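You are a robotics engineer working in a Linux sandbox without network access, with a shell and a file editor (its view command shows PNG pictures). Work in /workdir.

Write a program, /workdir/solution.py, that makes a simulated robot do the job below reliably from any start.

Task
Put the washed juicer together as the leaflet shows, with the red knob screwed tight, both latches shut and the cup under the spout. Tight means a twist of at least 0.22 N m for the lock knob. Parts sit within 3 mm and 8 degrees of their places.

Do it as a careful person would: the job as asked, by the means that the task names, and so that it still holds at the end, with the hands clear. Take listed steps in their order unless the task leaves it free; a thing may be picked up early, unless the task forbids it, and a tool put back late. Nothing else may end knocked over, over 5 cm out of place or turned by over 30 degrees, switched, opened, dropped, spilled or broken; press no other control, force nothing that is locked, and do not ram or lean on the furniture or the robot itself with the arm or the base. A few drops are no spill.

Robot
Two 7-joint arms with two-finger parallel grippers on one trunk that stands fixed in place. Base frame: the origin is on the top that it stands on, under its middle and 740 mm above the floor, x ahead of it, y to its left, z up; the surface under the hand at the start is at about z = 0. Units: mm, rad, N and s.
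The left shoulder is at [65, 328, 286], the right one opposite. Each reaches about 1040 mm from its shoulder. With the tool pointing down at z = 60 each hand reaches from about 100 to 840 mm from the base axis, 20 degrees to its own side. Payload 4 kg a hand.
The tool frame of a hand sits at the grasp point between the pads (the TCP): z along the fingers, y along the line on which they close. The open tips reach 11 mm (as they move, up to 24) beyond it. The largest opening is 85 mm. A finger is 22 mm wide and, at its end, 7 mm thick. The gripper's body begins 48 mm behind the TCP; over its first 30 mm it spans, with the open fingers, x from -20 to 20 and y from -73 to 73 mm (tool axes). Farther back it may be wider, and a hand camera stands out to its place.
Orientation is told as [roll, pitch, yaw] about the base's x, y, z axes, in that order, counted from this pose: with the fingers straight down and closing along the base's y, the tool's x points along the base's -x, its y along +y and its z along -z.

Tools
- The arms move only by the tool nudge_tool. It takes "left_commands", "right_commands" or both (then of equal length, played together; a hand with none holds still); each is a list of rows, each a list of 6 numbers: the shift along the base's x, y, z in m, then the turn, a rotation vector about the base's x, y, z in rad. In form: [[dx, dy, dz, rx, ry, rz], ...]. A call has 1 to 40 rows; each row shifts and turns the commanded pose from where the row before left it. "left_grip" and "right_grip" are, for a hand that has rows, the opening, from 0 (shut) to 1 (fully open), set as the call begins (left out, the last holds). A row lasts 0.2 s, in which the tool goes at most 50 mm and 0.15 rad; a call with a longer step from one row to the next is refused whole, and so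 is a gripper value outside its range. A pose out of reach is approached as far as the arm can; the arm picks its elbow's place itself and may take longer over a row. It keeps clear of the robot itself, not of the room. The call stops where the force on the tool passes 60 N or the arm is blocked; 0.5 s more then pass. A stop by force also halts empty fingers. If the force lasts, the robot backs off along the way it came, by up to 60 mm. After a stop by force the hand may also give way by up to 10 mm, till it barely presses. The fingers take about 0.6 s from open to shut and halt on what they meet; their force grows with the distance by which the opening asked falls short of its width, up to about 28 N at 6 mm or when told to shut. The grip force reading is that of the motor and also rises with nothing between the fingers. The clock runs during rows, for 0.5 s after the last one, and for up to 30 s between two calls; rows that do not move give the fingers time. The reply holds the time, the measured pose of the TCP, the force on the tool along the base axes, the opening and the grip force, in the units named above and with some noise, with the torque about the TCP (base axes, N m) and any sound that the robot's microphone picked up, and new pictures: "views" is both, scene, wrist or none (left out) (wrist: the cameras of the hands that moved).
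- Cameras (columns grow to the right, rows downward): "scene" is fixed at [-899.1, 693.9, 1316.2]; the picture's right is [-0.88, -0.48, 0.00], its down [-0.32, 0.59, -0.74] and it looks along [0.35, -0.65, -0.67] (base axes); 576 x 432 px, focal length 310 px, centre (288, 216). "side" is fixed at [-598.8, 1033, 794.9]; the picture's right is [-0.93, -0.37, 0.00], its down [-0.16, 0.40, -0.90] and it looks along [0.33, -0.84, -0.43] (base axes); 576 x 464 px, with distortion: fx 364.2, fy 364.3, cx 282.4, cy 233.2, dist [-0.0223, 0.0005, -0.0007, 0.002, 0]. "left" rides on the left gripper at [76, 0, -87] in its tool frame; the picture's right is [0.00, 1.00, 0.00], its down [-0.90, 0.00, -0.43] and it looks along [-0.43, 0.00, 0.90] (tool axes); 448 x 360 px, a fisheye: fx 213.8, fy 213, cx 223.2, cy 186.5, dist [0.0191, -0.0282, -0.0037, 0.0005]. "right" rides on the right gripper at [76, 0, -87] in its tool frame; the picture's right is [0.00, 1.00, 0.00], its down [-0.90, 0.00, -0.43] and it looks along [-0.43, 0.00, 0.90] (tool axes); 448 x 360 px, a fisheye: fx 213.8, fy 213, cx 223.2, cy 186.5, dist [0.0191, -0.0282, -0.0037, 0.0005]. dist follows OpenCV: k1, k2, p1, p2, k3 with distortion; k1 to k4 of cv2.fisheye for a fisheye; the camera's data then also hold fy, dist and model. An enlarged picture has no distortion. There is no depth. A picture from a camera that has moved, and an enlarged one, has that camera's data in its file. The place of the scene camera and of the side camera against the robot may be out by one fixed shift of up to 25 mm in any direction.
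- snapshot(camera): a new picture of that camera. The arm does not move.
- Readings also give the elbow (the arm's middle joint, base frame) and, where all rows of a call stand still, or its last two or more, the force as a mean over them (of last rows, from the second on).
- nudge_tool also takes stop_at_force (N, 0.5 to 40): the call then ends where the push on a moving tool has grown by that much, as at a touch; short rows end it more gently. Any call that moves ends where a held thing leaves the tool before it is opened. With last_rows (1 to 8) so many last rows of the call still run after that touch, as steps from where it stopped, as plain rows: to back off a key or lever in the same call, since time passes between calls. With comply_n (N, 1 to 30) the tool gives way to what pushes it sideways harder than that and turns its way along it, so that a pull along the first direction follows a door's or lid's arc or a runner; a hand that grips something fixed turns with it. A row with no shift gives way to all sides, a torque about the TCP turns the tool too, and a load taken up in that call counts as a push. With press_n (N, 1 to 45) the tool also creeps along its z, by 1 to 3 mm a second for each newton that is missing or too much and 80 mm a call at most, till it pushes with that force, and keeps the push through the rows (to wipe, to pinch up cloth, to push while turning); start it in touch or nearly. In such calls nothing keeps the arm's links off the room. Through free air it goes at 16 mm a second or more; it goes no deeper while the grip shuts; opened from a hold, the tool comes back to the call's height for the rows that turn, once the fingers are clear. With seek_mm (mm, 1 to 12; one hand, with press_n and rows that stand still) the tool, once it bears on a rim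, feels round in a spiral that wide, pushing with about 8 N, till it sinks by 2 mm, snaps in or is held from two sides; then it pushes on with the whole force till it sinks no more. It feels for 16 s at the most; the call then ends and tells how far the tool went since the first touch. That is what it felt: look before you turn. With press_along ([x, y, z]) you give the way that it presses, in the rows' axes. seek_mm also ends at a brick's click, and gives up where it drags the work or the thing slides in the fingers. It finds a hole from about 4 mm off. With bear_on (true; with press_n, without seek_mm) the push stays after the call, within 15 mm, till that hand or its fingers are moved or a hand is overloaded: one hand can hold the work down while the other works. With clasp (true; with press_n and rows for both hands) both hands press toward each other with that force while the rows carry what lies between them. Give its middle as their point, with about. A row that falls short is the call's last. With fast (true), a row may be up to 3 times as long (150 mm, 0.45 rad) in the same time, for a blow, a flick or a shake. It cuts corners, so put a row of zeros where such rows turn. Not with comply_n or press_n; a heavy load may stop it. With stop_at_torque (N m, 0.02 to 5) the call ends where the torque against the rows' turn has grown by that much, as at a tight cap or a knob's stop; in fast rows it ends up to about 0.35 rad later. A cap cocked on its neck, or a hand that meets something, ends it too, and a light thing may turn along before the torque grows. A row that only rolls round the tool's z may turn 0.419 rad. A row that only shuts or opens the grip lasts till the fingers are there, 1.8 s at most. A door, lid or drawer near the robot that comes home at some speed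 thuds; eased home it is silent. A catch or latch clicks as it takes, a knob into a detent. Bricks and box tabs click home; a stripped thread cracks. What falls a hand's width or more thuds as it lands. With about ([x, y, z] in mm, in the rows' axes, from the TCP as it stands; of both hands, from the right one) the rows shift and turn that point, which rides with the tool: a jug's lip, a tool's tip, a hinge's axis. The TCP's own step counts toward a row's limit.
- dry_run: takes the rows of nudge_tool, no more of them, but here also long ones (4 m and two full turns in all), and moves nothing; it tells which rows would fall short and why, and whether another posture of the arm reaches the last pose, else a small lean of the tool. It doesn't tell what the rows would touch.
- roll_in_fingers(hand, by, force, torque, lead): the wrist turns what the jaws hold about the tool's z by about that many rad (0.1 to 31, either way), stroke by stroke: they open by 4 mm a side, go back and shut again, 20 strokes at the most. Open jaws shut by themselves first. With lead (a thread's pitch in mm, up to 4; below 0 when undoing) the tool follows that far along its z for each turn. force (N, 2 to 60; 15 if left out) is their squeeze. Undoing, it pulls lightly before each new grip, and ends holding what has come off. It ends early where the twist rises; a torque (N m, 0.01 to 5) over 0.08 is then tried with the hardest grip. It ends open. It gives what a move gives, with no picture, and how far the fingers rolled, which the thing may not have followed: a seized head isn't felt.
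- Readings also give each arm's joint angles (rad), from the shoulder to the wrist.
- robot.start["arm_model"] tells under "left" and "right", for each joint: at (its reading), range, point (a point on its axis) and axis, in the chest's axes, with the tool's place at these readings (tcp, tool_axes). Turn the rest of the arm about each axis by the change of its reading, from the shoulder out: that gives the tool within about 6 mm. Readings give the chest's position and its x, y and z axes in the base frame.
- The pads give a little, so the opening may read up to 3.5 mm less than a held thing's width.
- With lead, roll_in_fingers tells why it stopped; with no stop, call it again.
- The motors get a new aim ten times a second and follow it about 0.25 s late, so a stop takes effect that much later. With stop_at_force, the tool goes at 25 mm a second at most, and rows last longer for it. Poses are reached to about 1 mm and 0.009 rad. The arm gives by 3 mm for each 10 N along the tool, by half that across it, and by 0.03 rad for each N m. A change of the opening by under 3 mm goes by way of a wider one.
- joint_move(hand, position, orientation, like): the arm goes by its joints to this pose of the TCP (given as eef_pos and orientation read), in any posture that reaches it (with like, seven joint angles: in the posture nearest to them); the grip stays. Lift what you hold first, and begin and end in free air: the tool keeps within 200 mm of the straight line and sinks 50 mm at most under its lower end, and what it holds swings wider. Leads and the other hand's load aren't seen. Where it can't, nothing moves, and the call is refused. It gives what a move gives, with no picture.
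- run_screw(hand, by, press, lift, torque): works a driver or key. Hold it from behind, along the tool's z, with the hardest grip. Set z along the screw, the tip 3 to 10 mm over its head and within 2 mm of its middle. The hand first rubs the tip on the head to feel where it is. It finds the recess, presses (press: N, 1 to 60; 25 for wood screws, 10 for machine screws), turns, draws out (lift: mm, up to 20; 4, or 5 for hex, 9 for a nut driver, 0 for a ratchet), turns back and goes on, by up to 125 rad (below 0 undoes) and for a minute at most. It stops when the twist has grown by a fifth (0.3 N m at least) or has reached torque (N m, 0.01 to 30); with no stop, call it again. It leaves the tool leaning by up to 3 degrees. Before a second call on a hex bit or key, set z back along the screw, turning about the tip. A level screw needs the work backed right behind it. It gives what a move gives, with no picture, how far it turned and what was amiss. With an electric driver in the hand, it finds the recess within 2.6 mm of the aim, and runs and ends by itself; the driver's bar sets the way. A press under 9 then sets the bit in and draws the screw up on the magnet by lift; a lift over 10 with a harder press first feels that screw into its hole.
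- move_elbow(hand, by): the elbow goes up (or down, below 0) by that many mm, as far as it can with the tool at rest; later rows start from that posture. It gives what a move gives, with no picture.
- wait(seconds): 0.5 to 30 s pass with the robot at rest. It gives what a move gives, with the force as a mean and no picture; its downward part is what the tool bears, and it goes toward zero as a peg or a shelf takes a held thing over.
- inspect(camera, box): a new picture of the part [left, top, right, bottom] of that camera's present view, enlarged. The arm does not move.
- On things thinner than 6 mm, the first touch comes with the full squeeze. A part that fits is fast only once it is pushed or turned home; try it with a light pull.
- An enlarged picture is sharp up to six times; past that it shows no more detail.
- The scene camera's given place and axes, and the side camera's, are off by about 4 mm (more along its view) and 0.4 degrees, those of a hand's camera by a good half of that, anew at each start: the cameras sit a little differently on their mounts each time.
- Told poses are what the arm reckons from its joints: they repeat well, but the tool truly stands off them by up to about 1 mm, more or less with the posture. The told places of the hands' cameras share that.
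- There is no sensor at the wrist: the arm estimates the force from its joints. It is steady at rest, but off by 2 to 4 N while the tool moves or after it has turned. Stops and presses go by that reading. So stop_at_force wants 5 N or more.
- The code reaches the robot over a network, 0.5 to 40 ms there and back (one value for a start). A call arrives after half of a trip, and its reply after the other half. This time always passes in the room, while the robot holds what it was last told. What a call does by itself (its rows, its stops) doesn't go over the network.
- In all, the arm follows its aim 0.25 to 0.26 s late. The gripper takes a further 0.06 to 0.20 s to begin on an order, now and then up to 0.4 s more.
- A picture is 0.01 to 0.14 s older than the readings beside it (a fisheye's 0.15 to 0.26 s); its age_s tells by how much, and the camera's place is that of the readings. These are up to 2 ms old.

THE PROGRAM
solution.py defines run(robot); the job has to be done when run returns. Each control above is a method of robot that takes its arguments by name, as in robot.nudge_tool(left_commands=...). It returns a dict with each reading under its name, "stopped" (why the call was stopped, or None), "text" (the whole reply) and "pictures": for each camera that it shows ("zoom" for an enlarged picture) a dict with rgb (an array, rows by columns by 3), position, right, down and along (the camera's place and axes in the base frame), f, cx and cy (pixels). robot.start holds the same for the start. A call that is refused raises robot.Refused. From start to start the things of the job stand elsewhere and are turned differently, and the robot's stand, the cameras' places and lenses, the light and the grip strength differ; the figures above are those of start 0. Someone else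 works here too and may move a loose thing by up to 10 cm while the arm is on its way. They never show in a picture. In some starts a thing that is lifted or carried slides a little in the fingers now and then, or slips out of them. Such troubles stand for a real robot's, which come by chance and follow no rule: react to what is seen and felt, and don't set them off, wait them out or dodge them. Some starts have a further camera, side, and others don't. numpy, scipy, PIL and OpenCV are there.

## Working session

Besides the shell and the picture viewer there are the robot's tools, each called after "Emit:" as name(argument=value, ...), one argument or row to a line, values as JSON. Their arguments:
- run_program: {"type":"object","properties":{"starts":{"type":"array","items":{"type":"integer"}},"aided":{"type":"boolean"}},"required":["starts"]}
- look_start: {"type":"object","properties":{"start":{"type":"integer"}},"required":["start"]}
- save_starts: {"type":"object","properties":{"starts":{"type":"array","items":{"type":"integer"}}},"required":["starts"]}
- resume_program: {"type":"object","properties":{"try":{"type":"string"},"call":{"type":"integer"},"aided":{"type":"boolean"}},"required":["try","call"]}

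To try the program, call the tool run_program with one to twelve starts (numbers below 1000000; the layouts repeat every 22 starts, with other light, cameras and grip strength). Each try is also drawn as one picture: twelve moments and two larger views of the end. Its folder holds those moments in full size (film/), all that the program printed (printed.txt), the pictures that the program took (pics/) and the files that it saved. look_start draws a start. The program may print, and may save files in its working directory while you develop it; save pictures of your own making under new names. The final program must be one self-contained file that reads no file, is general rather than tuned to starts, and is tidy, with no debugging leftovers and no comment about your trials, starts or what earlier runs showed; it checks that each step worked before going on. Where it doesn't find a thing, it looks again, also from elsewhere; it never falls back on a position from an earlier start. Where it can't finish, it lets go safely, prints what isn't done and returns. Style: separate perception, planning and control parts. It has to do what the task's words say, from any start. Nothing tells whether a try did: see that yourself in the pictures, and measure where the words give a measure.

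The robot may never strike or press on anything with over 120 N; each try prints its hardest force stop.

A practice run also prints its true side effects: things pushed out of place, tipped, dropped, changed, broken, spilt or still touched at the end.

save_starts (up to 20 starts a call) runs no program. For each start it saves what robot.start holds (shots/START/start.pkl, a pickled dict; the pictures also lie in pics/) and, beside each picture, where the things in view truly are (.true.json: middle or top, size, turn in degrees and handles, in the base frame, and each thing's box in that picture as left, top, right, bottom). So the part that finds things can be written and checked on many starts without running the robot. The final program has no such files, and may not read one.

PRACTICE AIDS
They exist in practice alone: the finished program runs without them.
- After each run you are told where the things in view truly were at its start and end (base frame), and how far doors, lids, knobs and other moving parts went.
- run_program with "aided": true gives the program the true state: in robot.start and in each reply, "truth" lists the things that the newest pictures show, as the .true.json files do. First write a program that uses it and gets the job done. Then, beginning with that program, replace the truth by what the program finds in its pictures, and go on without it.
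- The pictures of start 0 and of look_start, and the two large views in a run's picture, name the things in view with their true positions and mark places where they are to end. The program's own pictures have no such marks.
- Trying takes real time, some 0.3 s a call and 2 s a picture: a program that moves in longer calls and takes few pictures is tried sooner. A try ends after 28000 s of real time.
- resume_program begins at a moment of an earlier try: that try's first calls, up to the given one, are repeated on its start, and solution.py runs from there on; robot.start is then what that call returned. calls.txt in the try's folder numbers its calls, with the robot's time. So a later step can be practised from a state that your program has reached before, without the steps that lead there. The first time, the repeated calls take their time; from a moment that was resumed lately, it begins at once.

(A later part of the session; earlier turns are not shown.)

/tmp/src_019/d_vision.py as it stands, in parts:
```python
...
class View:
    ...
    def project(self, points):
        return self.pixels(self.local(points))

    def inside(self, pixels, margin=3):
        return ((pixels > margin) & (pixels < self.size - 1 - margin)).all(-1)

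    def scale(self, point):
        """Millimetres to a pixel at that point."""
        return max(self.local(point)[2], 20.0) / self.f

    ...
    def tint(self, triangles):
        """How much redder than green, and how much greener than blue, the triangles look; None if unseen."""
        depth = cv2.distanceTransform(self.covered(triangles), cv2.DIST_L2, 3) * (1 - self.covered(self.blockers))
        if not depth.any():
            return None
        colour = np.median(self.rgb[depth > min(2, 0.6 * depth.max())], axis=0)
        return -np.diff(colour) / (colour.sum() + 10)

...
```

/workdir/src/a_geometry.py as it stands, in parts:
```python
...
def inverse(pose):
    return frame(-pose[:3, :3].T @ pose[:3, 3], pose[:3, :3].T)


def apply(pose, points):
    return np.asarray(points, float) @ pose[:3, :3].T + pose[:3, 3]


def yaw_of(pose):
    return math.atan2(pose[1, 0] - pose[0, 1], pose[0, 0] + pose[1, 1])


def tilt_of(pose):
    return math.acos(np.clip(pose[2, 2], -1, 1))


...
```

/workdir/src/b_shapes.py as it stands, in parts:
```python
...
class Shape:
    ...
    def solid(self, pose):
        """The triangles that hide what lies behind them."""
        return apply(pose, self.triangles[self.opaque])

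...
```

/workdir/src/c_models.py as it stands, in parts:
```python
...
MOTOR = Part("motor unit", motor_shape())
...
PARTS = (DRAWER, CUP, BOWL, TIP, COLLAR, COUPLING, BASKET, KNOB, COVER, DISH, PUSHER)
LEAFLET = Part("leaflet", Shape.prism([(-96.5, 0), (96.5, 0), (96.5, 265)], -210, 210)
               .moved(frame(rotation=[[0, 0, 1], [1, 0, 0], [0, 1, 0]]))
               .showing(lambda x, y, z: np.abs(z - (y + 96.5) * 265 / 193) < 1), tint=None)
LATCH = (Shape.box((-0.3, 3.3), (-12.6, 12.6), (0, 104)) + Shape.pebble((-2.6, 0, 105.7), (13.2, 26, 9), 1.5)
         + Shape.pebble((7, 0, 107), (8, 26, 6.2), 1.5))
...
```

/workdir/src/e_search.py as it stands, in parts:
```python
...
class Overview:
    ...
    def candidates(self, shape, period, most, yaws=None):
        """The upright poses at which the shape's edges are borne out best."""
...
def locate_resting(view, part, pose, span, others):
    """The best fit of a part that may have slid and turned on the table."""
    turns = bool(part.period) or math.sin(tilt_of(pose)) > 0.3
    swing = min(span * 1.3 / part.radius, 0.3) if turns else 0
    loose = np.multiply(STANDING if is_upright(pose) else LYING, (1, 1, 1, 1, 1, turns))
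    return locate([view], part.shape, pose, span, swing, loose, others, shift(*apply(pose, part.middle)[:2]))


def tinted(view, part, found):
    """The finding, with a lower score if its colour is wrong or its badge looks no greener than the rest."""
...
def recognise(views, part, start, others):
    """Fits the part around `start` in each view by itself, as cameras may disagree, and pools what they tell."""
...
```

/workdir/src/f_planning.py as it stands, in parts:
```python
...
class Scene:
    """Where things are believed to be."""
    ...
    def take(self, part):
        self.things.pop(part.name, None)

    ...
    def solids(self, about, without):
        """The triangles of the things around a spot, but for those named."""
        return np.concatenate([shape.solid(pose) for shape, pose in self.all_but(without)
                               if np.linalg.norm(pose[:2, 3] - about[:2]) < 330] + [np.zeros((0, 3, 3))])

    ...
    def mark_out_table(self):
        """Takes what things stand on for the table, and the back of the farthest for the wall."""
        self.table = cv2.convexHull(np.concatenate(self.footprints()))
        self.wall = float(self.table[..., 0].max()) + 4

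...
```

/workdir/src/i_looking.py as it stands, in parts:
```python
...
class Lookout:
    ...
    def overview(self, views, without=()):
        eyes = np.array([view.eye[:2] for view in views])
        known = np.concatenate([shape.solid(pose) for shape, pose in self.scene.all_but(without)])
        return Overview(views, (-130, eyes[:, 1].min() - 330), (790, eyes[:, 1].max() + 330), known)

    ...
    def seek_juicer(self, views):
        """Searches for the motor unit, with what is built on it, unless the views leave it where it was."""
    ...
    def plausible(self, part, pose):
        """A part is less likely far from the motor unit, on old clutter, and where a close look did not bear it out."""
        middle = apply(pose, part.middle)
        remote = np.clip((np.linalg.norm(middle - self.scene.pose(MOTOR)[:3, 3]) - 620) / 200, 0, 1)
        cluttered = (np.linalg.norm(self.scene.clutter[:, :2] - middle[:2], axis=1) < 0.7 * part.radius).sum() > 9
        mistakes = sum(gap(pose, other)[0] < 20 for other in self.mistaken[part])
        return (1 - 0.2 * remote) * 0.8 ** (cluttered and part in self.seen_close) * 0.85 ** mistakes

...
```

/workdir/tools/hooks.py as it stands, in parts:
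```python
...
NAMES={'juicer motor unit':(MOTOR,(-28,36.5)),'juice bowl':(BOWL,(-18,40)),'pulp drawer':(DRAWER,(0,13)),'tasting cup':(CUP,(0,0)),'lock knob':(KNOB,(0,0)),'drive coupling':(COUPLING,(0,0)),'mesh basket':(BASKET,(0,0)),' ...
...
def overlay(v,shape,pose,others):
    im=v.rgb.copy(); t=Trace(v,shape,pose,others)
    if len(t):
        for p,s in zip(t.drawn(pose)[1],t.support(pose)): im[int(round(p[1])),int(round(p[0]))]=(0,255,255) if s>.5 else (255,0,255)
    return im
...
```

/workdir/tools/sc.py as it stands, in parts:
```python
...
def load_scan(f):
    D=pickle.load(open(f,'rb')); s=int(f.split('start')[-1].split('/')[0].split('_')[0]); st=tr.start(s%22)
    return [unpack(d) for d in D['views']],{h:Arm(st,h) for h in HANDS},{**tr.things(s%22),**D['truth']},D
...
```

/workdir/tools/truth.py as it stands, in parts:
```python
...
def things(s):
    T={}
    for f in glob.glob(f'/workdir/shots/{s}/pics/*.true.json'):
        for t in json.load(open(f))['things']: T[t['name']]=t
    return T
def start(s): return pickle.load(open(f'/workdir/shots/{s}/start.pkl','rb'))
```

```bash
cd /workdir; cat src/f_planning.py | tail -n +361
```

```text
def best_opening(scene, tools, grasp, spares, around):
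    """The cost and the opening with which the fingers best pass along `tools`."""
    best = (math.inf, FULL_OPENING)
    for spare in sorted({min(spare, grasp.spare) for spare in spares}, reverse=True):
        free = scene.clearance(tools[:1], grasp.width + spare, around, 11)[0] - 1
        if free > 0.7:
            free = min(free, scene.clearance(tools[1:], grasp.width + spare, around, 11).min() - 1)
        best = min(best, (tightness(min(free, spare / 2)), grasp.width + spare))
        if free > spare / 2 - 3 or free < 2 - spare / 2:
            break
    return best


def backed(tool, distances):
    return np.array([tool @ shift(z=-distance) for distance in distances])


def way_out(tool, far):
    """The poses in which the open hand leaves a part: back along the fingers, a little or `far`, then straight up."""
    back = backed(tool, (0, 10, 25, 45) if far else (0, 6))
    return np.array([*back, *(shift(z=z) @ back[-1] for z in (8, 20, 40, 65))])


def letting_go(scene, grasp, target, lead, around):
    """The cost of bringing the hand in along `lead` and out again, and the opening to let go with."""
    tool = target @ grasp.tool
    if hand_corners([tool], grasp.width)[0, :, 2].min() < 0.7:
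        return math.inf, FULL_OPENING
    cost, opening = best_opening(scene, way_out(tool, not grasp.fits), grasp, (16, 9, 5), around)
    if np.isfinite(cost) and len(lead) > 1:
        way_in = glide([shift(*offset) @ tool for offset in lead] + [tool], 18)
        cost += tightness(scene.clearance(way_in, grasp.width, around, 11).min() - 1)
    return cost, opening


def fallen_grasps(part, pose):
    """Pinches from above on a part that does not stand upright."""
    grasps = []
    for centre, closing, width, bite in part.waists:
        closing = pose[:3, :3] @ closing
        if abs(closing[2]) < 0.3:
            grasps += pinches(apply(pose, centre), closing, width, bite, 2.0, cost=10 * closing[2] ** 2, along=closing * closing[2] - UP)
    own = apply(pose, part.shape.skin())
    return makeshift(grasp._replace(tool=inverse(pose) @ grasp.tool) for grasp in grasps
                     if hand_clearance([grasp.tool], grasp.width + 5, own, 1.0)[0] > 0.5
                     and hand_corners([grasp.tool], grasp.width)[..., 2].min() > 0.7)


def likeness(grasp, other):
    distance, angle = gap(grasp.tool, other.tool)
    return 1.3 * math.exp(-(distance / 20) ** 2 - (angle / 0.6) ** 2)


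class Handling:
    """Chooses how a part is taken from where it stands and brought to a target; it shuns grasps that `failed`."""

    def __init__(self, scene, part, pose, failed=()):
        self.scene, self.part, self.pose = scene, part, pose
        self.grasps = part.grasps if is_upright(pose) else fallen_grasps(part, pose)
        self.in_part = np.array([grasp.tool for grasp in self.grasps])
        self.around = scene.cloud(pose[:3, 3], 330, without=part.name)
        self.tree = cKDTree(scene.cloud(pose[:3, 3], 280, without=part.name, spacing=8.0))
        self._picks = {}
        tools = pose @ self.in_part
        self.lifts = np.stack([np.broadcast_to(UP, tools[:, :3, 2].shape), -tools[:, :3, 2]], 1) * PICK_LIFT
        self.pick_cost, self.pick_roll = {}, {}
        own = np.array([grasp.cost + sum(likeness(grasp, other) for other in failed) for grasp in self.grasps])
        for hand in HANDS:
            low, angles = scene.reach(hand, tools)
            above = np.repeat(tools[:, None], 2, 1)
            above[..., :3, 3] += self.lifts
            high = scene.reach(hand, above)[0].reshape(-1, 2)
            self.pick_cost[hand] = (low[:, None] + high) / 2 + own[:, None] + (0, 0.05)
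            self.pick_cost[hand] += CHANGE_OF_HANDS * (hand != scene.busy)
            self.pick_roll[hand] = angles[:, 6]

    def pick(self, index, way):
        """The cost and the opening for one grasp, lifted straight up (way 0) or along the fingers."""
        if (index, way) not in self._picks:
            offsets = np.array([shift(*share * self.lifts[index, way]) for share in (0, 0.1, 0.22, 0.4, 0.65, 1)])
            tools = offsets @ self.pose @ self.in_part[index]
            cost, opening = best_opening(self.scene, tools, self.grasps[index], (24, 16, 9, 5), self.around)
            if np.isfinite(cost):
                cost += self.scraping(offsets @ self.pose, self.tree)
            self._picks[index, way] = (cost, opening)
        return self._picks[index, way]

    def picks(self, most):
        """Up to `most` pairs of cost and Pick, cheapest first, of which no two are alike."""
        found = []
        for cost, hand, (index, way) in sorted((self.pick_cost[hand][at], hand, at) for hand in HANDS
                                               for at in zip(*np.nonzero(np.isfinite(self.pick_cost[hand])))):
            grasp = self.grasps[index]
            if len(found) < most and all(hand != pick.hand or likeness(grasp, pick.grasp) < 1 or other > cost + 1.5
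                                         for other, pick in found):
                extra, opening = self.pick(index, way)
                if np.isfinite(extra):
                    found.append((cost + extra, Pick(hand, grasp, opening, self.lifts[index, way])))
        return sorted(found, key=lambda entry: entry[0])

    def scraping(self, poses, tree):
        """The cost of the part's own way, which starts at rest."""
        points = np.array([apply(pose, self.part.shape.skin(8.0)) for pose in glide(poses)])
        free = tree.query(points, distance_upper_bound=FAR_ENOUGH)[0].min(1)
        return 0.0 if free.min() > min(free[0] - 1, 8) else tightness(free.min() - 4)

    def best(self, targets, leads, fitting=False):
        """The cheapest (cost, Pick, Place), or None.

        `leads` are (cost, shifts): the part passes those shifts from its target, in order, on its way in.
        """
        targets = np.asarray(targets)
        tools = targets[None] @ self.in_part[:, None]
        around = self.scene.cloud(targets[0, :3, 3], 380, without=self.part.name)
        entries = []
        for hand, (number, (lead_cost, lead)) in itertools.product(HANDS, enumerate(leads)):
            low, angles = self.scene.reach(hand, tools)
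            high = self.scene.reach(hand, shift(*lead[0]) @ tools)[0]
            roll = np.abs(angles[:, 6].reshape(tools.shape[:2]) - self.pick_roll[hand][:, None])
            cost = (((low + high) / 2).reshape(tools.shape[:2]) + 0.04 * roll + lead_cost)[..., None] + self.pick_cost[hand][:, None]
            cost[[fitting and not grasp.fits for grasp in self.grasps]] = np.inf
            entries += [(cost[at], hand, number, *at) for at in zip(*np.nonzero(np.isfinite(cost)))]
        best, places = None, {}
        for cost, hand, number, index, which, way in sorted(entries):
            if best is not None and cost >= best[0]:
                break
            lead, key = leads[number][1], (number, (np.round(tools[index, which], 1) + 0.0).tobytes())
            if key not in places:
                places[key] = letting_go(self.scene, self.grasps[index], targets[which], lead, around)
            cost += places[key][0]
            if np.isfinite(cost) and (best is None or cost < best[0]):
                pick_cost, opening = self.pick(index, way)
                if np.isfinite(pick_cost) and (best is None or cost + pick_cost < best[0]):
                    best = (cost + pick_cost, Pick(hand, self.grasps[index], opening, self.lifts[index, way]),
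                            Place(targets[which], lead, places[key][1]))
        return best

    def relay(self, finish):
        """A move to a free spot on the table from which `finish(handling)` finds a good way home, or None."""
        best = None
        for spot in free_spots(self.scene, self.part, self.pose[:3, 3])[:5]:
            stands = [upright(*spot, 0, a) @ shift(*-self.part.middle[:2]) for a in ALL_ROUND[::2]]
            for _ in range(3):
                first = self.best(stands, [(0.0, [UP * 70])])
                if first is None:
                    break
                second = finish(Handling(self.scene, self.part, first[2].target))
                if second is not None and (best is None or first[0] + second[0] < best[0]):
                    best = (first[0] + second[0], *first[1:])
                if not self.part.period or (second is not None and second[0] < 2.5):
                    break
                stands = [stand for stand in stands if gap(stand, first[2].target)[1] > 0.6]
            if best is not None and best[0] < 5:
                break
        return best


def free_spots(scene, part, origin, hand=None):
    """Spots on the table where a part that comes from `origin`, in that hand, could stand; the best first."""
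    motor = scene.pose(MOTOR)[:2, 3]
    grid = np.stack(np.meshgrid(np.arange(120, scene.wall - 120, 15), np.arange(-900, 900, 15)), -1).reshape(-1, 2)
    cloud = scene.cloud(motor, 2000, without=part.name, spacing=8.0)
    size = np.linalg.norm(part.shape.skin(8.0)[:, :2] - part.middle[:2], axis=1).max()
    room = cKDTree(cloud[:, :2]).query(grid)[0] - size
    cost = 4 * np.exp(-room / 22) + np.linalg.norm(grid - (motor + origin[:2]) / 2, axis=1) / 400
    nearest = min(HANDS, key=lambda name: np.linalg.norm(motor - scene.arms[name].shoulder[:2]))
    for name, arm in scene.arms.items():
        distance = np.linalg.norm(grid - arm.shoulder[:2], axis=1)
        awkward = np.maximum(np.maximum(330 - distance, distance - 580), 0) / 40
        cost += awkward if name in (nearest, hand) else 0.15 * np.minimum(awkward, 6)
    spots = []
    for k in np.argsort(cost):
        if room[k] > 15 and scene.is_table(grid[k], 0.7 * size) and all(np.linalg.norm(grid[k] - spot) > 110 for spot in spots):
            spots.append(grid[k])
            if len(spots) == 6:
                break
    return spots


RELAY_COST = 2.5


def plan_step(scene, part, failed=()):
    """The next Move of a part on its way home, or None."""
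    if not is_upright(scene.pose(part)):
        return plan_righting(scene, part, failed)
    motor = scene.pose(MOTOR)
    seats = scene.seats(part)
    leads = [(0.0, [UP * part.hover])]
    if part is DRAWER:
        leads = [((70 - run) / 40, [(0, -run, part.hover), (0, -run, 2.5)]) for run in (70, 45, 25, 8)]
    if part is TIP:
        leads = [(0.0, [(31, 0, part.hover), (31, 0, 0)])]
    leads = [(cost, np.array(shifts, float) @ motor[:3, :3].T) for cost, shifts in leads]
    if part is DRAWER:
        others = Scene(scene.arms)
        others.things = {name: thing for name, thing in scene.things.items() if name not in (MOTOR.name, part.name)}
        tree = cKDTree(others.cloud(motor[:3, 3], 450, spacing=8.0))
        leads = [(cost, lead) for cost, lead in leads[:-1]
                 if tree.query([apply(pose, part.shape.skin(8.0)) for pose in glide([shift(*s) @ seats[0] for s in lead] + seats)]
                               )[0].min() > 9] + leads[-1:]

    def finish(handling):
        return handling.best(seats, leads, fitting=True)

    handling = Handling(scene, part, scene.pose(part), failed)
    direct = finish(handling)
    if direct is None or direct[0] > RELAY_COST + 2:
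        relay = handling.relay(finish)
        if relay is not None and (direct is None or relay[0] + RELAY_COST < direct[0]):
            return Move(*relay[1:], False)
    return None if direct is None else Move(*direct[1:], True)


def plan_set_down(scene, hand, origin, part, grasp):
    """Where a hand that comes from `origin` can put the part down, upright if the grasp allows; a Place or None."""
    attitude = frame(rotation=np.eye(3) if grasp.tool[2, 2] < -0.5 else TOOL_DOWN @ grasp.tool[:3, :3].T)
    lowest = apply(attitude, part.shape.triangles)[..., 2].min()
    attitude[:3, 3] = -np.r_[apply(attitude, part.middle)[:2], lowest]
    for spot in free_spots(scene, part, origin, hand):
        stands = np.array([upright(*spot, 0, a) @ attitude for a in ALL_ROUND])
        cost = scene.reach(hand, stands @ grasp.tool)[0] + scene.reach(hand, shift(z=70) @ stands @ grasp.tool)[0]
        around = scene.cloud(spot, 330, without=part.name)
        for k in np.argsort(cost)[:min(8, np.isfinite(cost).sum())]:
            tight, opening = letting_go(scene, grasp, stands[k], [UP * 70], around)
            if np.isfinite(tight):
                return Place(stands[k], [UP * 70], opening)
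    return None


MEETING_SPOTS = ((400, 0, 400), (480, 0, 430))
ATTITUDES = Rotation.random(500, random_state=1).as_matrix()
HAND_OVER_RUN = 90.0


def interlocks(part, given):
    """The grasps with which a second hand can take the part from a hand that holds it by `given`, with their costs."""
    run, release = (0, 10, 25, 50), given.width + min(given.spare, 12)
    giver = apply(given.tool, hand_shape(round(given.width)).skin())
    giver, found = giver[np.linalg.norm(giver - part.middle, axis=1) < 230], []
    for grasp in sorted(part.grasps, key=lambda grasp: grasp.cost + 3 * (not grasp.fits)):
        free = hand_clearance([grasp.tool], grasp.width, giver, 15)[0]
        if free > 2.5 and len(found) < 12:
            opening = grasp.width + min(grasp.spare, 16)
            taker = apply(grasp.tool, hand_shape(round(grasp.width)).skin())
            free = min(free, hand_clearance(backed(grasp.tool, run), opening, giver, 15).min(),
                       hand_clearance(backed(given.tool, run), release, taker, 15).min())
            if free > 2.5:
                found.append((grasp.cost + tightness(free / 2), Meeting(None, grasp, opening, release)))
    return sorted(found, key=lambda entry: entry[0])


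def meeting_pose(scene, giver, given, taken):
    """The cost and the pose of a part in the air at which both hands reach it, or None."""
    taker = other_hand(giver)
    poses = np.array([frame(spot, attitude) for spot in MEETING_SPOTS for attitude in ATTITUDES]) @ shift(*-given.tool[:3, 3])
    poses = poses[np.maximum((poses @ given.tool)[:, 2, 2], (poses @ taken.tool)[:, 2, 2]) < 0.3]
    if not len(poses):
        return None
    cost, postures = scene.reach(giver, poses @ given.tool)
    cost = cost + scene.reach(taker, poses @ taken.tool)[0]
    best = None
    for k in np.argsort(cost)[:min(12, np.isfinite(cost).sum())]:
        tool, elbow = scene.arms[giver].forward(postures[k:k + 1])
        obstacles = np.concatenate([MAST_BALLS, scene.arms[giver].balls(tool[0], elbow[0])])
        run = backed(poses[k] @ taken.tool, (0, HAND_OVER_RUN))
        total = (cost[k] + scene.arms[taker].options(run, obstacles)[0].sum(0).min()
                 + scene.reach(giver, backed(tool[0], [HAND_OVER_RUN]))[0][0])
        if np.isfinite(total) and (best is None or total < best[0]):
            best = (total / 3, poses[k])
    return best


def plan_righting(scene, part, failed):
    """A Move that stands a fallen part up: one hand lifts it as it lies, the other takes it over by its top."""
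    pose, best = scene.pose(part), (math.inf, None)
    if not fallen_grasps(part, pose):
        return None
    for cost, pick in Handling(scene, part, pose, failed).picks(10):
        for more, meeting in interlocks(part, pick.grasp)[:4] if cost < best[0] - 1 else []:
            found = meeting_pose(scene, pick.hand, pick.grasp, meeting.grasp)
            if found is not None and cost + more + found[0] < best[0]:
                place = plan_set_down(scene, other_hand(pick.hand), found[1][:3, 3], part, meeting.grasp)
                if place is not None:
                    best = (cost + more + found[0], Move(pick, place, False, meeting._replace(pose=found[1])))
    return best[1]


def plan_latch(scene, side):
    """The hand and the poses of its shut fingers, in the motor unit's frame, that push a latch home; or None."""
    motor, options = scene.pose(MOTOR), []
    outward, lengthwise = side * motor[:3, 0], motor[:3, 1]
    heads = np.array([apply(motor @ latch_pose(side, angle), LATCH_HEAD) for angle in np.linspace(LATCH_OPEN, -0.02, 8)])
    heads = np.vstack([heads[0] + 9 * outward, heads])
    around = scene.cloud(heads[0], 330, without=f"latch {side}")
    for flip, lean, sway in itertools.product((1, -1), np.radians([0, 12, -12, 25]), np.radians([0, 15, -15, 30, -30])):
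        axes = rot(sway * outward) @ rot(lean * side * lengthwise) @ tool_frame((0, 0, 0), -UP, flip * lengthwise)[:3, :3]
        offset = axes @ (math.copysign(PAD_HALF_WIDTH, axes[:, 0] @ outward), 0, 13 - finger_reach(0))
        tools = np.array([frame(head + offset, axes) for head in heads])
        way = np.concatenate([[shift(z=60) @ tools[0]], tools[::3], [shift(z=60) @ tools[-1]]])
        fixed = tightness(scene.clearance(way, 0, around).min() - 2) + (lean / 0.4) ** 2 + (sway / 0.4) ** 2
        options += [(fixed + scene.reach(hand, way)[0].mean() + CHANGE_OF_HANDS * (hand != scene.busy), hand, tools)
                    for hand in HANDS]
    cost, hand, tools = min(options, key=lambda option: option[0])
    return (hand, inverse(motor) @ tools) if np.isfinite(cost) else None


# ======================================================================================
# Planning, part 3: where to look from
# ======================================================================================


def station(x, y, yaw=math.pi / 2):
    """A tool pose high over the table whose camera looks down on the spot; it leans to see far to the side."""
    lean = np.clip(abs(y) - 760, 0, 160) / 600 * math.copysign(1, y)
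    return frame((x, y, 400), rot((lean, 0, 0)) @ rot(UP * yaw) @ TOOL_DOWN)


def survey_rounds(near=None):
    """Lists of stations, each to be used if those before left something unfound."""
    rounds = [[station(310, y) for y in (700, 460, 220, -20, -260, -500, -740, -900)],
              [station(250, y, 1.1) for y in (-880, -620, -380, -140, 140, 340, 580, 860)],
              [station(430, y, 2.0) for y in (700, 440, 180, -80, -340, -600)]]
    if near is not None:
        x, y = np.clip(near[0], 290, 380), np.clip(near[1], -780, 700)
        rounds.insert(0, [station(x, y + aside) for aside in (160, -90)])
    return rounds
```

```bash
cd /workdir; cat src/g_control.py src/h_arms.py; cat tools/sc.py tools/build.py
```

```text
from f_planning import *

# ======================================================================================
# Control, part 1: one hand
# ======================================================================================

ROWS_PER_CALL = 40
STILL = [0.0] * 6
LEAST_HOLD = 3.0
Load = collections.namedtuple("Load", "part pose grasp")


class Mishap(Exception):
    """Something did not go as planned; another try may work."""


class Stopped(Mishap):
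    """A hand met something on its way."""

    def __init__(self, hand):
        super().__init__(f"the {hand.name} hand met something")


class Lost(Exception):
    """The job cannot be finished."""


def rows_along(poses, step, spin):
    """Rows through the poses, of up to `step` mm and `spin` rad each, that start and end gently."""
    marks = np.cumsum([0] + [max(distance / step, angle / spin, 1e-9) for distance, angle in map(gap, poses, poses[1:])])
    shares = np.ones(1) if marks[-1] <= 1 else np.r_[0.5, np.ones(math.ceil(marks[-1]) - 1), 0.5]
    places = np.interp(np.cumsum(shares) / shares.sum() * marks[-1], marks, np.arange(len(poses)))
    index = np.minimum(places.astype(int), len(poses) - 2)
    stops = [poses[0]] + [between(poses[k], poses[k + 1], place - k) for k, place in zip(index, places)]
    return [[*map(float, (b[:3, 3] - a[:3, 3]) / 1000), *map(float, rotvec(b[:3, :3] @ a[:3, :3].T))]
            for a, b in zip(stops, stops[1:])]


class Hand:
    """One arm with its gripper and its camera."""

    def __init__(self, robot, name):
        self.robot, self.name = robot, name
        self.load = None
        self.mount, self.calibrated = np.eye(4), False
        self.read(robot.start)
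        self.lens = robot.start["pictures"][name]
        self.camera = inverse(self.tool) @ camera_pose(self.lens)

    def read(self, reply):
        own = {key[len(self.name) + 1:]: value for key, value in reply.items() if key.startswith(self.name + "_")}
        self.tool = frame(own["eef_pos"], Rotation.from_euler("xyz", own["orientation"]).as_matrix() @ TOOL_DOWN)
        self.posture, self.elbow = np.array(own["joint angles"]), np.array(own["elbow"])
        self.width, self.grip_force, self.force = own["width"], own["grip_force"], np.array(own["contact_force"])
        self.stopped, self.heard = reply.get("stopped") or "", str(reply.get("heard") or "")
        if self.load is not None and ("left the tool" in self.stopped or self.width < self.load.grasp.width / 3):
            part, self.load = self.load.part, None
            raise Mishap(f"the {part.name} slipped out of the fingers")

    def nudge(self, rows, opening=None, **options):
        if opening is not None:
            options[f"{self.name}_grip"] = float(np.clip(opening / FULL_OPENING, 0, 1))
        self.read(self.robot.nudge_tool(**{f"{self.name}_commands": rows}, **options))

    def grip(self, opening):
        self.nudge([STILL], opening)

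    def clasp(self, width, squeeze):
        """Shuts the fingers by `squeeze` past the width of a thing, and by a little more if that gives no hold."""
        self.grip(width - squeeze)
        if self.grip_force < LEAST_HOLD:
            self.grip(width - squeeze - 3.1)

    def follow(self, poses, step=42.0, spin=0.135, opening=None, **options):
        """Runs through the poses; tells whether nothing stopped the hand."""
        rows = rows_along([self.tool, *poses], step, spin)
        for k in range(0, len(rows), ROWS_PER_CALL):
            self.nudge(rows[k:k + ROWS_PER_CALL], None if k else opening, **options)
            if self.stopped:
                return False
        return True

    def go(self, pose, step=25.0, within=0.45, **options):
        """Moves straight to the pose and corrects what is left over."""
        for _ in range(3):
            distance, angle = gap(self.tool, pose)
            if distance < within and angle < within / 60:
                break
            if not self.follow([pose], step, 0.11, **options):
                raise Stopped(self)
        if gap(self.tool, pose)[0] > 4:
            raise Mishap(f"the {self.name} hand falls short of its aim")

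    def swing(self, pose, posture):
        """Moves by the joints; tells whether the robot found a way."""
        orientation = Rotation.from_matrix(pose[:3, :3] @ TOOL_DOWN).as_euler("xyz")
        try:
            self.read(self.robot.joint_move(hand=self.name, position=pose[:3, 3].tolist(),
                                            orientation=orientation.tolist(), like=posture.tolist()))
        except self.robot.Refused:
            return False
        if self.stopped:
            raise Stopped(self)
        return True

    def press(self, direction, force, rows=5, **options):
        self.nudge([STILL] * rows, press_n=force, press_along=unit(direction).tolist(), **options)

    def roll(self, by, torque, lead):
        """Turns what is between the fingers, stroke by stroke; tells by how much."""
        reply = self.robot.roll_in_fingers(hand=self.name, by=by, force=15, torque=torque, lead=lead)
        self.read(reply)
        return abs(reply["fingers rolled"])

    def holding_at(self, pose):
        """The tool's pose that puts its load at `pose`."""
        return pose @ inverse(self.load.pose)

    def picture(self, middle, half):
        """An enlarged view of the square about `middle`, both given as tangents from the camera's axis."""
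        along = np.linspace(-half, half, 9)
        sides = middle + np.array([[(-half, t) for t in along], [(t, -half) for t in along],
                                   [(half, t) for t in along], [(t, half) for t in along]])
        off_axis = np.arctan(np.linalg.norm(sides, axis=-1, keepdims=True))
        bent = off_axis * np.polyval([*self.lens["dist"][::-1], 1], off_axis ** 2)
        pixels = unit(sides) * bent * (self.lens["f"], self.lens["fy"]) + (self.lens["cx"], self.lens["cy"])
        size = np.array(self.lens["rgb"].shape[1::-1])
        low = np.clip((pixels[0, :, 0].max(), pixels[1, :, 1].max()), 4, size - 28)
        high = np.clip((pixels[2, :, 0].min(), pixels[3, :, 1].min()), low + 24, size - 4)
        reply = self.robot.inspect(camera=self.name, box=np.r_[low, high].round().astype(int).tolist())
        fingers = hand_shape(round(min(self.width, FULL_OPENING)), 8, 0.8).solid(self.tool)
        return View(reply["pictures"]["zoom"], self.mount, fingers)

    def look(self, points, margin):
        """An enlarged view of the points and of all within `margin` of them."""
        local = apply(inverse(self.tool @ self.camera @ self.mount), np.reshape(points, (-1, 3)))
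        local = (local[:, None] + margin * np.vstack([np.eye(3), -np.eye(3)])).reshape(-1, 3)
        tangents = np.clip(local[:, :2] / np.maximum(local[:, 2:], 20), (-1.3, -1.15), (1.3, 0.9))
        return self.picture((tangents.min(0) + tangents.max(0)) / 2, max(np.ptp(tangents, axis=0).max() / 2, 0.1))
from g_control import *

# ======================================================================================
# Control, part 2: moving both arms about
# ======================================================================================

BERTHS = (20, 12, 6)


def note(*words):
    pass


class Arms:
    """Both hands. One works at a time, while the other waits aside."""

    def __init__(self, robot):
        self.hands = {name: Hand(robot, name) for name in HANDS}
        self.scene = Scene({name: Arm(robot.start, name) for name in HANDS})
        self.scene.idle = {name: self.balls(hand) for name, hand in self.hands.items()}

    @property
    def busy(self):
        return self.hands.get(self.scene.busy)

    def balls(self, hand):
        return self.scene.arms[hand.name].balls(hand.tool, hand.elbow)

    def use(self, name):
        """Gives the table over to one hand."""
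        if self.scene.busy not in (None, name):
            self.park(self.busy)
        self.scene.busy = name
        return self.hands[name]

    def park(self, hand):
        rest = self.scene.rest_pose(hand.name)
        if gap(hand.tool, rest)[0] > 5:
            self.travel(hand, rest)
        self.scene.idle[hand.name] = self.scene.rest_balls(hand.name)

    def hold_still(self, hand):
        """Leaves a hand where it is, with its load, for the other to work round; gives that other hand."""
        shape = hand_shape(round(hand.width))
        self.scene.things["still hand"] = (shape if hand.load is None else shape + hand.load.part.shape.moved(hand.load.pose), hand.tool)
        self.scene.idle[hand.name] = self.balls(hand)
        self.scene.busy = other_hand(hand.name)
        return self.busy

    def leave_alone(self, hand):
        """Parks a hand that has been working at the other one, which then has the table to itself."""
        staying = self.hands[other_hand(hand.name)]
        try:
            self.park(self.hold_still(staying))
        finally:
            self.scene.idle[hand.name] = self.balls(hand)
            self.scene.busy = staying.name
            del self.scene.things["still hand"]

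    def travel(self, hand, goal, opening=None, onward=()):
        """Takes the hand, with what it holds, through free air to the goal, from where it is to go `onward`."""
        last_posture = self.scene.posture_before(hand.name, [goal, *onward])
        if last_posture is None:
            raise Mishap(f"the {hand.name} hand cannot reach its goal")
        load = None if hand.load is None else apply(hand.load.pose, hand.load.part.shape.skin(8.0))
        for berth in BERTHS:
            transit = Transit(self.scene, hand.name, hand.tool, goal, hand.width, load, berth)
            way = transit.way(hand.posture, last_posture)
            if way:
                break
        else:
            self.swing_over(hand, goal, last_posture)
        note("berth", berth) if berth < 20 else None
        self.advance(hand, transit, way or [])
        if opening is not None and abs(opening - hand.width) > 1.5:
            hand.grip(opening)
        hand.go(goal, within=2.0)

    def advance(self, hand, transit, way):
        """Goes along the way by the joints as far as they can run straight, else by rows.

        Where the robot refuses a joint move, it might make the next by a detour; so the rest goes by rows.
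        """
        while way:
            count = next((k for k in range(len(way), 0, -1) if transit.runs_straight((hand.tool, hand.posture), way[k - 1])), 0)
            if not count or not hand.swing(*way[count - 1]):
                count = len(way) if count else 3
                note("by rows", count)
                if not hand.follow([tool for tool, _ in way[:count]], 32, 0.11):
                    raise Stopped(hand)
            way = way[count:]

    def swing_over(self, hand, goal, posture):
        """Goes high above everything, where no lower way is found."""
        note("NO WAY; swinging")
        start, end = (shift(z=max(0, 360 - pose[2, 3])) @ pose for pose in (hand.tool, goal))
        hand.follow([start], 30)
        above = self.scene.posture_before(hand.name, [end, goal])
        if not hand.swing(end, posture if above is None else above):
            raise Mishap(f"the {hand.name} hand finds no way")
        hand.follow([goal], 30)
from sv import *
def load_scan(f):
    D=pickle.load(open(f,'rb')); s=int(f.split('start')[-1].split('/')[0].split('_')[0]); st=tr.start(s%22)
    return [unpack(d) for d in D['views']],{h:Arm(st,h) for h in HANDS},{**tr.things(s%22),**D['truth']},D
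def overlay(v,shape,pose,others=None,im=None):
    im=v.rgb.copy() if im is None else im; t=Trace(v,shape,pose,others)
    if len(t):
        for p,s in zip(t.drawn(pose)[1],t.support(pose)): cv2.circle(im,(int(round(p[0])),int(round(p[1]))),1 if len(sys.argv)>9 else 0,(0,255,255) if s>.5 else (255,0,255),-1)
    return im
"""python3 tools/build.py [hook file]  -> solution.py"""
import sys,glob,re
out=[]
for f in sorted(glob.glob('/workdir/src/[a-z]_*.py')):
    s=re.sub(r'^from [a-z]_\w+ import \*\n','',open(f).read(),flags=re.M).strip('\n'); out.append(s)
s='\n\n\n'.join(out)+'\n'
if len(sys.argv)>1:
    s="import os\nos.environ['OMP_NUM_THREADS']=os.environ['OPENBLAS_NUM_THREADS']='1'\n"+s
    for h in sys.argv[1:]: s+='\n\n'+open(f'/workdir/tools/{h}.py').read()
else:
    s=re.sub(r'^def note\(.*\n    pass\n\n\n','',s,flags=re.M)
    s=re.sub(r'^ *note\(.*\n','',s,flags=re.M)
open('/workdir/solution.py','w').write(s); compile(s,'solution.py','exec'); print(len(s.splitlines()),'lines')
```

```bash
cd /workdir; ls runs/025_start103/*.pkl; cat > tools/t12.py <<'EOF'
"""rank of a fallen part among the candidates: run scan partname"""
from sc import *
import i_looking, types
from i_looking import Lookout
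views=[]
for s in sys.argv[2].split(','):
    V,arms,T,D=load_scan(f'/workdir/runs/{sys.argv[1]}/scan{int(s):04d}.pkl'); views+=V
sc=Scene(arms); lo=Lookout(types.SimpleNamespace(scene=sc)); sc.assembly=D['assembly']
by={p.name:p.shape for p in PARTS+(MOTOR,)}
for n,p in D['things'].items():
    if n not in sc.things: sc.things[n]=(by.get(n) or (LATCH if 'latch' in n else LEAFLET.shape),p)
sc.mark_out_table()
lo.seek_juicer(views)
part=[p for p in PARTS if p.name==sys.argv[3]][0]; sc.take(part)
n=[n for n,(q,o) in NAMES.items() if q is part][0]; print(T[n]); print([ (k,np.round(p[:3,3])) for k,(s,p) in sc.things.items()])
ov=lo.overview(views)
for r,rest in enumerate(part.rests):
    C=ov.candidates(rest.shape,rest.period,80)@rest.pose
    M=np.array([apply(c,part.middle) for c in C]); dd=np.linalg.norm(M[:,:2]-np.array(T[n]['centre'][:2]),axis=1)
    print(r,round(math.degrees(tilt_of(rest.pose))),[(int(k),round(dd[k]),round(math.degrees(yaw_of(C[k]@inverse(rest.pose))))) for k in np.flatnonzero(dd<40)])
    for k in np.flatnonzero(dd<40):
        f=recognise(views,part,C[k],sc.solids(M[k],[])); print('   ',k,f.score,f.points, lo.plausible(part,C[k]))
EOF
cd tools; export OMP_NUM_THREADS=1 OPENBLAS_NUM_THREADS=1; timeout 300 python3 t12.py 025_start103 103 "pulp drawer" 2>&1 | cut -c1-600
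```

```text
runs/025_start103/scan0037.pkl
runs/025_start103/scan0070.pkl
runs/025_start103/scan0103.pkl
runs/025_start103/scan0138.pkl
runs/025_start103/scan0174.pkl
runs/025_start103/scan0200.pkl
{'name': 'pulp drawer', 'centre': [210.0, -411.0, 45.0], 'size': [80.0, 90.0, 78.0], 'yaw': -176.0, 'tilt': 90, 'foot_top_z': [0.0, 90.0], 'handles': [[211.0, -420.0, 79.0]], 'call': 103}
[('mast', array([0., 0., 0.])), ('left foot', array([ 60., 330.,   0.])), ('right foot', array([  60., -330.,    0.])), ('motor unit', array([ 389., -240.,    0.])), ('latch 1', array([ 356., -342.,   50.])), ('latch -1', array([ 296., -187.,   50.])), ('bowl', array([ 374., -573.,    0.])), ('leaflet 7', array([597., 458.,   0.])), ('leaflet 8', array([ 592., -514.,    0.])), ('leaflet 9', array([  569., -1090.,     0.])), ('feed dish', array([269., -86.,   0.])), ('basket', array([ 574., -174.,    0.])), ('cover', array([387.,  86.,   0.])), ('seal collar', array([  26., -113.,    0.])), ('c
0 0 [(0, 11, 6)]
    0 0.22310280053058787 257 1.0
1 90 [(0, 11, 5)]
    0 0.30375566981281005 194 1.0
2 180 [(0, 2, 6)]
    0 0.25922018806091424 243 1.0
3 90 [(0, 3, 5)]
    0 0.5040624338072752 196 1.0
4 90 [(0, 16, -177)]
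    0 0.31374123865906073 186 1.0
5 58 [(0, 20, -89)]
    0 0.2989937625869855 230 1.0
6 138 [(0, 22, -177), (1, 39, 11)]
    0 0.1998223750246044 251 1.0
    1 0.1892604644482139 235 1.0
```

```bash
cd /workdir/tools; cat t11.py; cat >> t12.py <<'EOF'
if len(sys.argv)>4:
    rest=part.rests[int(sys.argv[4])]; start=(ov.candidates(rest.shape,rest.period,80)@rest.pose)[0]; others=sc.solids(start[:3,3],[]); ims=[]
    for v in views:
        m=apply(start,part.middle)
        if v.inside(v.project(m), -0.3*part.radius/v.scale(m)):
            f=locate_resting(v,part,start,9,others); g=tinted(v,part,f)
            print(round(f.score,2),round(g.score,2),f.points,np.round(apply(f.pose,part.middle)),v.tint(part.shape.solid(f.pose)))
            im=overlay(v,part.shape,f.pose,others); c=v.project(m).astype(int); im=np.pad(im,((90,90),(90,90),(0,0)))[c[1]:c[1]+180,c[0]:c[0]+180]
            ims.append(cv2.resize(im,None,fx=3,fy=3,interpolation=cv2.INTER_NEAREST))
    cv2.imwrite('/workdir/view/a.png',np.hstack(ims)[...,::-1])
EOF
export OMP_NUM_THREADS=1 OPENBLAS_NUM_THREADS=1; timeout 300 python3 t12.py 025_start103 103 "pulp drawer" 3 2>&1 | cut -c1-600 | tail -5; cat ../src/d_vision.py
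```

```text
from sc import *
d='/workdir/runs/025_start103/'; ims=[]
V,arms,T,D=load_scan(d+'scan0138.pkl'); t=T['pulp drawer']; print(t); sc=Scene(arms)
for k,r in enumerate(DRAWER.rests): print(k,round(math.degrees(tilt_of(r.pose))),apply(r.pose,(0,-13,39)))
others=MOTOR.shape.solid(tpose(T['juicer motor unit'],(-28,36.5)))
best=[]
for k,r in enumerate(DRAWER.rests):
    c=apply(r.pose,(0,-13,39))
    if abs(c[2]-t['centre'][2])>3: continue
    for a in np.radians(np.arange(0,360,15)):
        p=upright(*t['centre'][:2],0,a)@shift(*-c[:2])@r.pose; f=recognise(V,DRAWER,p,others); best.append((f.score,k,a,f.pose))
best.sort(key=lambda b:-b[0]); print([b[:3] for b in best[:4]]); p=best[0][3]
def crops(V,p):
    mid=apply(p,DRAWER.middle)
    for v in V:
        if v.inside(v.project(mid),-5):
            r=locate_resting(v,DRAWER,p,9,others); print(round(r.score,2),r.points,round(tinted(v,DRAWER,r).score,2),v.tint(DRAWER.shape.solid(r.pose)))
            c=v.project(mid).astype(int)
            for im in (v.rgb,overlay(v,DRAWER.shape,r.pose,others)):
                im=np.pad(im,((110,110),(110,110),(0,0)))[c[1]+10:c[1]+210,c[0]+10:c[0]+210]; ims.append(cv2.resize(im,None,fx=1.8,fy=1.8,interpolation=cv2.INTER_NEAREST))
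crops(V,p)
V,arms,T,D=load_scan('/workdir/runs/025_start106/scan0036.pkl' if glob.glob('/workdir/runs/025_start106/scan0036.pkl') else sorted(glob.glob('/workdir/runs/025_start106/scan*'))[0]); others=others[:0]; crops(V,tpose(T['pulp drawer'],(0,13)))
tile(ims[:12],'/workdir/view/a.png',4,1)
    0 0.2989937625869855 230 1.0
6 138 [(0, 22, -177), (1, 39, 11)]
    0 0.1998223750246044 251 1.0
    1 0.1892604644482139 235 1.0
0.73 0.52 196 [ 209. -413.   45.] [-0.    0.03]
from c_models import *

# ======================================================================================
# Perception, part 1: pictures, and fitting a shape's edges to them
# ======================================================================================

FAINT_EDGE = 0.07


def camera_pose(picture):
    axes = np.column_stack([picture["right"], picture["down"], picture["along"]])
    u, _, vt = np.linalg.svd(axes)
    return frame(picture["position"], u @ vt)


class View:
    """An enlarged picture, which has no distortion, with the place of its camera."""

    def __init__(self, picture, mount=None, blockers=None):
        self.rgb = np.asarray(picture["rgb"])
        self.f, self.centre = float(picture["f"]), np.array([picture["cx"], picture["cy"]], float)
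        self.told = camera_pose(picture)
        self.mount = np.eye(4) if mount is None else mount
        self.blockers = np.zeros((0, 3, 3)) if blockers is None else blockers
        self.size = np.array(self.rgb.shape[1::-1])

    @property
    @functools.lru_cache(maxsize=6)
    def tone(self):
        return cv2.GaussianBlur(np.sqrt(self.rgb.astype(np.float32) + 8), (0, 0), 0.7)

    @property
    def pose(self):
        return self.told @ self.mount

    @property
    def eye(self):
        return self.pose[:3, 3]

    def local(self, points):
        return apply(inverse(self.pose), points)

    def pixels(self, local):
        return self.f * local[..., :2] / np.maximum(local[..., 2:], 1e-3) + self.centre

    def project(self, points):
        return self.pixels(self.local(points))

    def inside(self, pixels, margin=3):
        return ((pixels > margin) & (pixels < self.size - 1 - margin)).all(-1)

    def scale(self, point):
        """Millimetres to a pixel at that point."""
        return max(self.local(point)[2], 20.0) / self.f

    def hidden(self, points, triangles, slack=0.8):
        """Which points lie behind any of the triangles or behind the hand."""
        faces = self.local(np.concatenate([triangles, self.blockers]))
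        faces = faces[(faces[..., 2] > 1).all(1)]
        local = self.local(points)
        out = np.zeros(len(points), bool)
        if not len(faces) or not len(points):
            return out
        corner, spot = self.pixels(faces), self.pixels(local)
        side = np.roll(corner, -1, 1) - corner
        area = side[:, 0, 0] * side[:, 1, 1] - side[:, 0, 1] * side[:, 1, 0]
        low, high = corner.min(1), corner.max(1)
        keep = (area < -1e-6) & (low < spot.max(0)).all(1) & (high > spot.min(0)).all(1)
        corner, side, area, low, high, faces = (a[keep] for a in (corner, side, area, low, high, faces))
        x, y = spot[:, :1], spot[:, 1:]
        p, t = np.nonzero((x >= low[:, 0]) & (x <= high[:, 0]) & (y >= low[:, 1]) & (y <= high[:, 1]))
        offset = spot[p, None] - corner[t]
        share = (side[t, :, 0] * offset[..., 1] - side[t, :, 1] * offset[..., 0]) / area[t, None]
        depth = 1 / np.maximum((share / faces[t][:, [2, 0, 1], 2]).sum(1), 1e-9)
        out[p[(share >= 0).all(1) & (depth < local[p, 2] - slack)]] = True
        return out

    def covered(self, triangles):
        """1 for each pixel that any of the triangles covers, else 0."""
        faces = self.local(triangles)
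        corners = self.pixels(faces[(faces[..., 2] > 5).all(1)])
        corners = corners[(corners.max(1) > 0).all(1) & (corners.min(1) < self.size).all(1)]
        mask = np.zeros(self.size[::-1], np.uint8)
        for corner in np.round(corners).astype(np.int32):
            cv2.fillConvexPoly(mask, corner, 1)
        return mask

    def tint(self, triangles):
        """How much redder than green, and how much greener than blue, the triangles look; None if unseen."""
        depth = cv2.distanceTransform(self.covered(triangles), cv2.DIST_L2, 3) * (1 - self.covered(self.blockers))
        if not depth.any():
            return None
        colour = np.median(self.rgb[depth > min(2, 0.6 * depth.max())], axis=0)
        return -np.diff(colour) / (colour.sum() + 10)

    @functools.lru_cache(maxsize=14)
    def field(self, blur):
        """Edge direction as a doubled angle, with a length of 1 on a clear edge and 0 on a plain face."""
        if blur:
            return cv2.GaussianBlur(self.field(0), (0, 0), blur) * math.sqrt(1 + blur * blur / 2.5)
        gx, gy = (cv2.Sobel(self.tone, cv2.CV_32F, *order, scale=1 / 8) for order in ((1, 0), (0, 1)))
        xx, yy, xy = (gx * gx).mean(2), (gy * gy).mean(2), (gx * gy).mean(2)
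        return np.dstack([xx - yy, 2 * xy]) / (xx + yy + FAINT_EDGE ** 2)[..., None]


def lookup(image, pixels):
    """The image at fractional pixels, zero outside it."""
    flat = np.ascontiguousarray(pixels.reshape(-1, 2), np.float32)
    flat = np.concatenate([flat, np.zeros((-len(flat) % 1024 or 1024, 2), np.float32)]).reshape(-1, 1024, 2)
    values = cv2.remap(image, flat, None, cv2.INTER_LINEAR)
    return values.reshape(-1, *image.shape[2:])[:pixels.size // 2].reshape(pixels.shape[:-1] + image.shape[2:])


class Trace:
    """Points on those edges of a shape that one view should show, in the shape's own frame."""

    def __init__(self, view, shape, pose, others=None, step=4.0, most=700):
        self.view = view
        index = shape.outline(apply(inverse(pose), view.eye))
        local = view.local(apply(pose, shape.edges[index]))
        ahead = (local[..., 2] > 5).all(1)
        index, ends = index[ahead], view.pixels(local[ahead])
        length = np.linalg.norm(ends[:, 1] - ends[:, 0], axis=1)
        total = np.r_[0, np.cumsum(length)]
        at = np.arange(0.5, total[-1], step)
        which = np.searchsorted(total, at) - 1
        edge, share = index[which], (at - total[which]) / length[which]
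        along = shape.edges[edge, 1] - shape.edges[edge, 0]
        points = shape.edges[edge, 0] + share[:, None] * along
        keep = np.flatnonzero(view.inside(view.project(apply(pose, points))))
        keep = keep[::len(keep) // (2 * most) + 1]
        self.framed = len(keep)
        solid = shape.solid(pose)
        keep = keep[~view.hidden(apply(pose, points[keep]), solid if others is None else np.concatenate([solid, others]))]
        self.edge, self.share = edge[keep], share[keep]
        self.points, self.along = points[keep], unit(along[keep])

    def __len__(self):
        return len(self.points)

    def drawn(self, poses):
        """Camera coordinates, pixels and edge normals of the points, for one pose or many."""
        relative = inverse(self.view.pose) @ poses
        turned = np.swapaxes(relative[..., :3, :3], -1, -2)
        local, along = self.points @ turned + relative[..., None, :3, 3], self.along @ turned
        tangent = unit(along[..., :2] * local[..., 2:] - local[..., :2] * along[..., 2:])
        return local, self.view.pixels(local), tangent[..., ::-1] * (1, -1)

    def response(self, poses, blur=0):
        """How well the picture bears out each point: 1 on an edge that runs its way."""
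        _, pixels, normal = self.drawn(poses)
        field = lookup(self.view.field(blur), pixels)
        x, y = normal[..., 0], normal[..., 1]
        return field[..., 0] * (x * x - y * y) + field[..., 1] * 2 * x * y

    def measure(self, pose, reach):
        """For each point: how far off the picture's edge lies along its normal, and how plain it is."""
        local, pixels, normal = self.drawn(pose)
        count = int(math.ceil(reach)) + 2
        steps = np.arange(-count, count + 1)
        sideways = np.array([-1.5, 0, 1.5])[:, None, None] * (normal[:, ::-1] * (1, -1))[:, None, None]
        line = pixels[:, None, None] + steps[:, None] * normal[:, None, None] + sideways
        profile = lookup(self.view.tone, np.clip(line, 0, self.view.size - 1)).mean(1)
        slope = np.sqrt(((profile[:, 2:] - profile[:, :-2]) ** 2).mean(2)) / 2
        before, here, after = slope[:, :-2], slope[:, 1:-1], slope[:, 2:]
        where = steps[2:-2] + 0.5 * (before - after) / np.minimum(before - 2 * here + after, -1e-6)
        plain = here ** 2 / (here ** 2 + 0.06 ** 2)
        merit = ((here >= before) & (here > after)) * plain * here ** 0.3 * np.exp(-1.2 * np.minimum((where / reach) ** 2, 9))
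        best = (np.arange(len(self)), merit.argmax(1))
        found = merit[best] > 1e-3
        return local, normal, np.where(found, where[best], 0), plain[best] * found

    def support(self, pose, within=1.3):
        """For each point, 0 to 1: whether an edge of its direction lies right there."""
        _, _, offset, plain = self.measure(pose, 2.0)
        return (np.abs(offset) < within) * np.clip(self.response(pose) * 2, 0, 1) * (plain > 0.15)


def twist(vector):
    return frame(vector[:3], rot(vector[3:]))


def fit(views, shape, pose, loose, others=None, reaches=(5, 3, 2, 1.5), about=None, mount_loose=None, step=4.0):
    """Moves `pose` till the shape's edges lie on those of the views.

    `loose` tells how far the pose may be out, as three shifts and three turns in the frame `about`.
    With `mount_loose` the camera's seat on the hand, which the views share, is corrected as well.
    """
    about = pose if about is None else about
    held = inverse(about) @ pose
    spread = np.maximum(np.r_[loose, np.zeros(6) if mount_loose is None else mount_loose], 1e-6)
    state, mount = np.zeros(12), views[0].mount.copy()
    for reach in reaches:
        traces = [t for t in (Trace(v, shape, pose, others, step) for v in views) if len(t)]
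        if not traces:
            break
        for _ in range(2):
            rows, offsets, weights = [], [], []
            base = about @ twist(state[:6])
            for trace in traces:
                local, normal, offset, plain = trace.measure(pose, reach)
                depth = local[:, 2:]
                pull = trace.view.f / depth * np.hstack([normal, -(normal * local[:, :2] / depth).sum(1, keepdims=True)])
                own = pull @ (inverse(trace.view.pose) @ base)[:3, :3]
                rows.append(np.hstack([own, np.cross(apply(held, trace.points), own), -pull, -np.cross(local, pull)]))
                offsets.append(offset)
                weights.append(plain)
            rows, offsets, weights = np.vstack(rows) * spread, np.concatenate(offsets), np.concatenate(weights)
            change = np.zeros(12)
            for width in (reach, reach * 0.6, reach * 0.4):
                weight = weights / (1 + ((offsets - rows @ change) / width) ** 2) ** 2 * 0.5
                change = np.linalg.solve((rows.T * weight) @ rows + np.eye(12), (rows.T * weight) @ offsets - state / spread)
            state += change * spread
            pose = about @ twist(state[:6]) @ held
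            if mount_loose is not None:
                views[0].mount[:] = mount @ twist(state[6:])
    return pose


def agreement(views, shape, pose, others=None):
    """The share of the shape's visible edges that the views bear out, and how many points tell so."""
    traces = [t for t in (Trace(v, shape, pose, others) for v in views) if len(t)]
    votes = np.concatenate([t.support(pose) for t in traces] + [np.zeros(0)])
    return (float(votes.mean()) if len(votes) else 0.0), len(votes)
```

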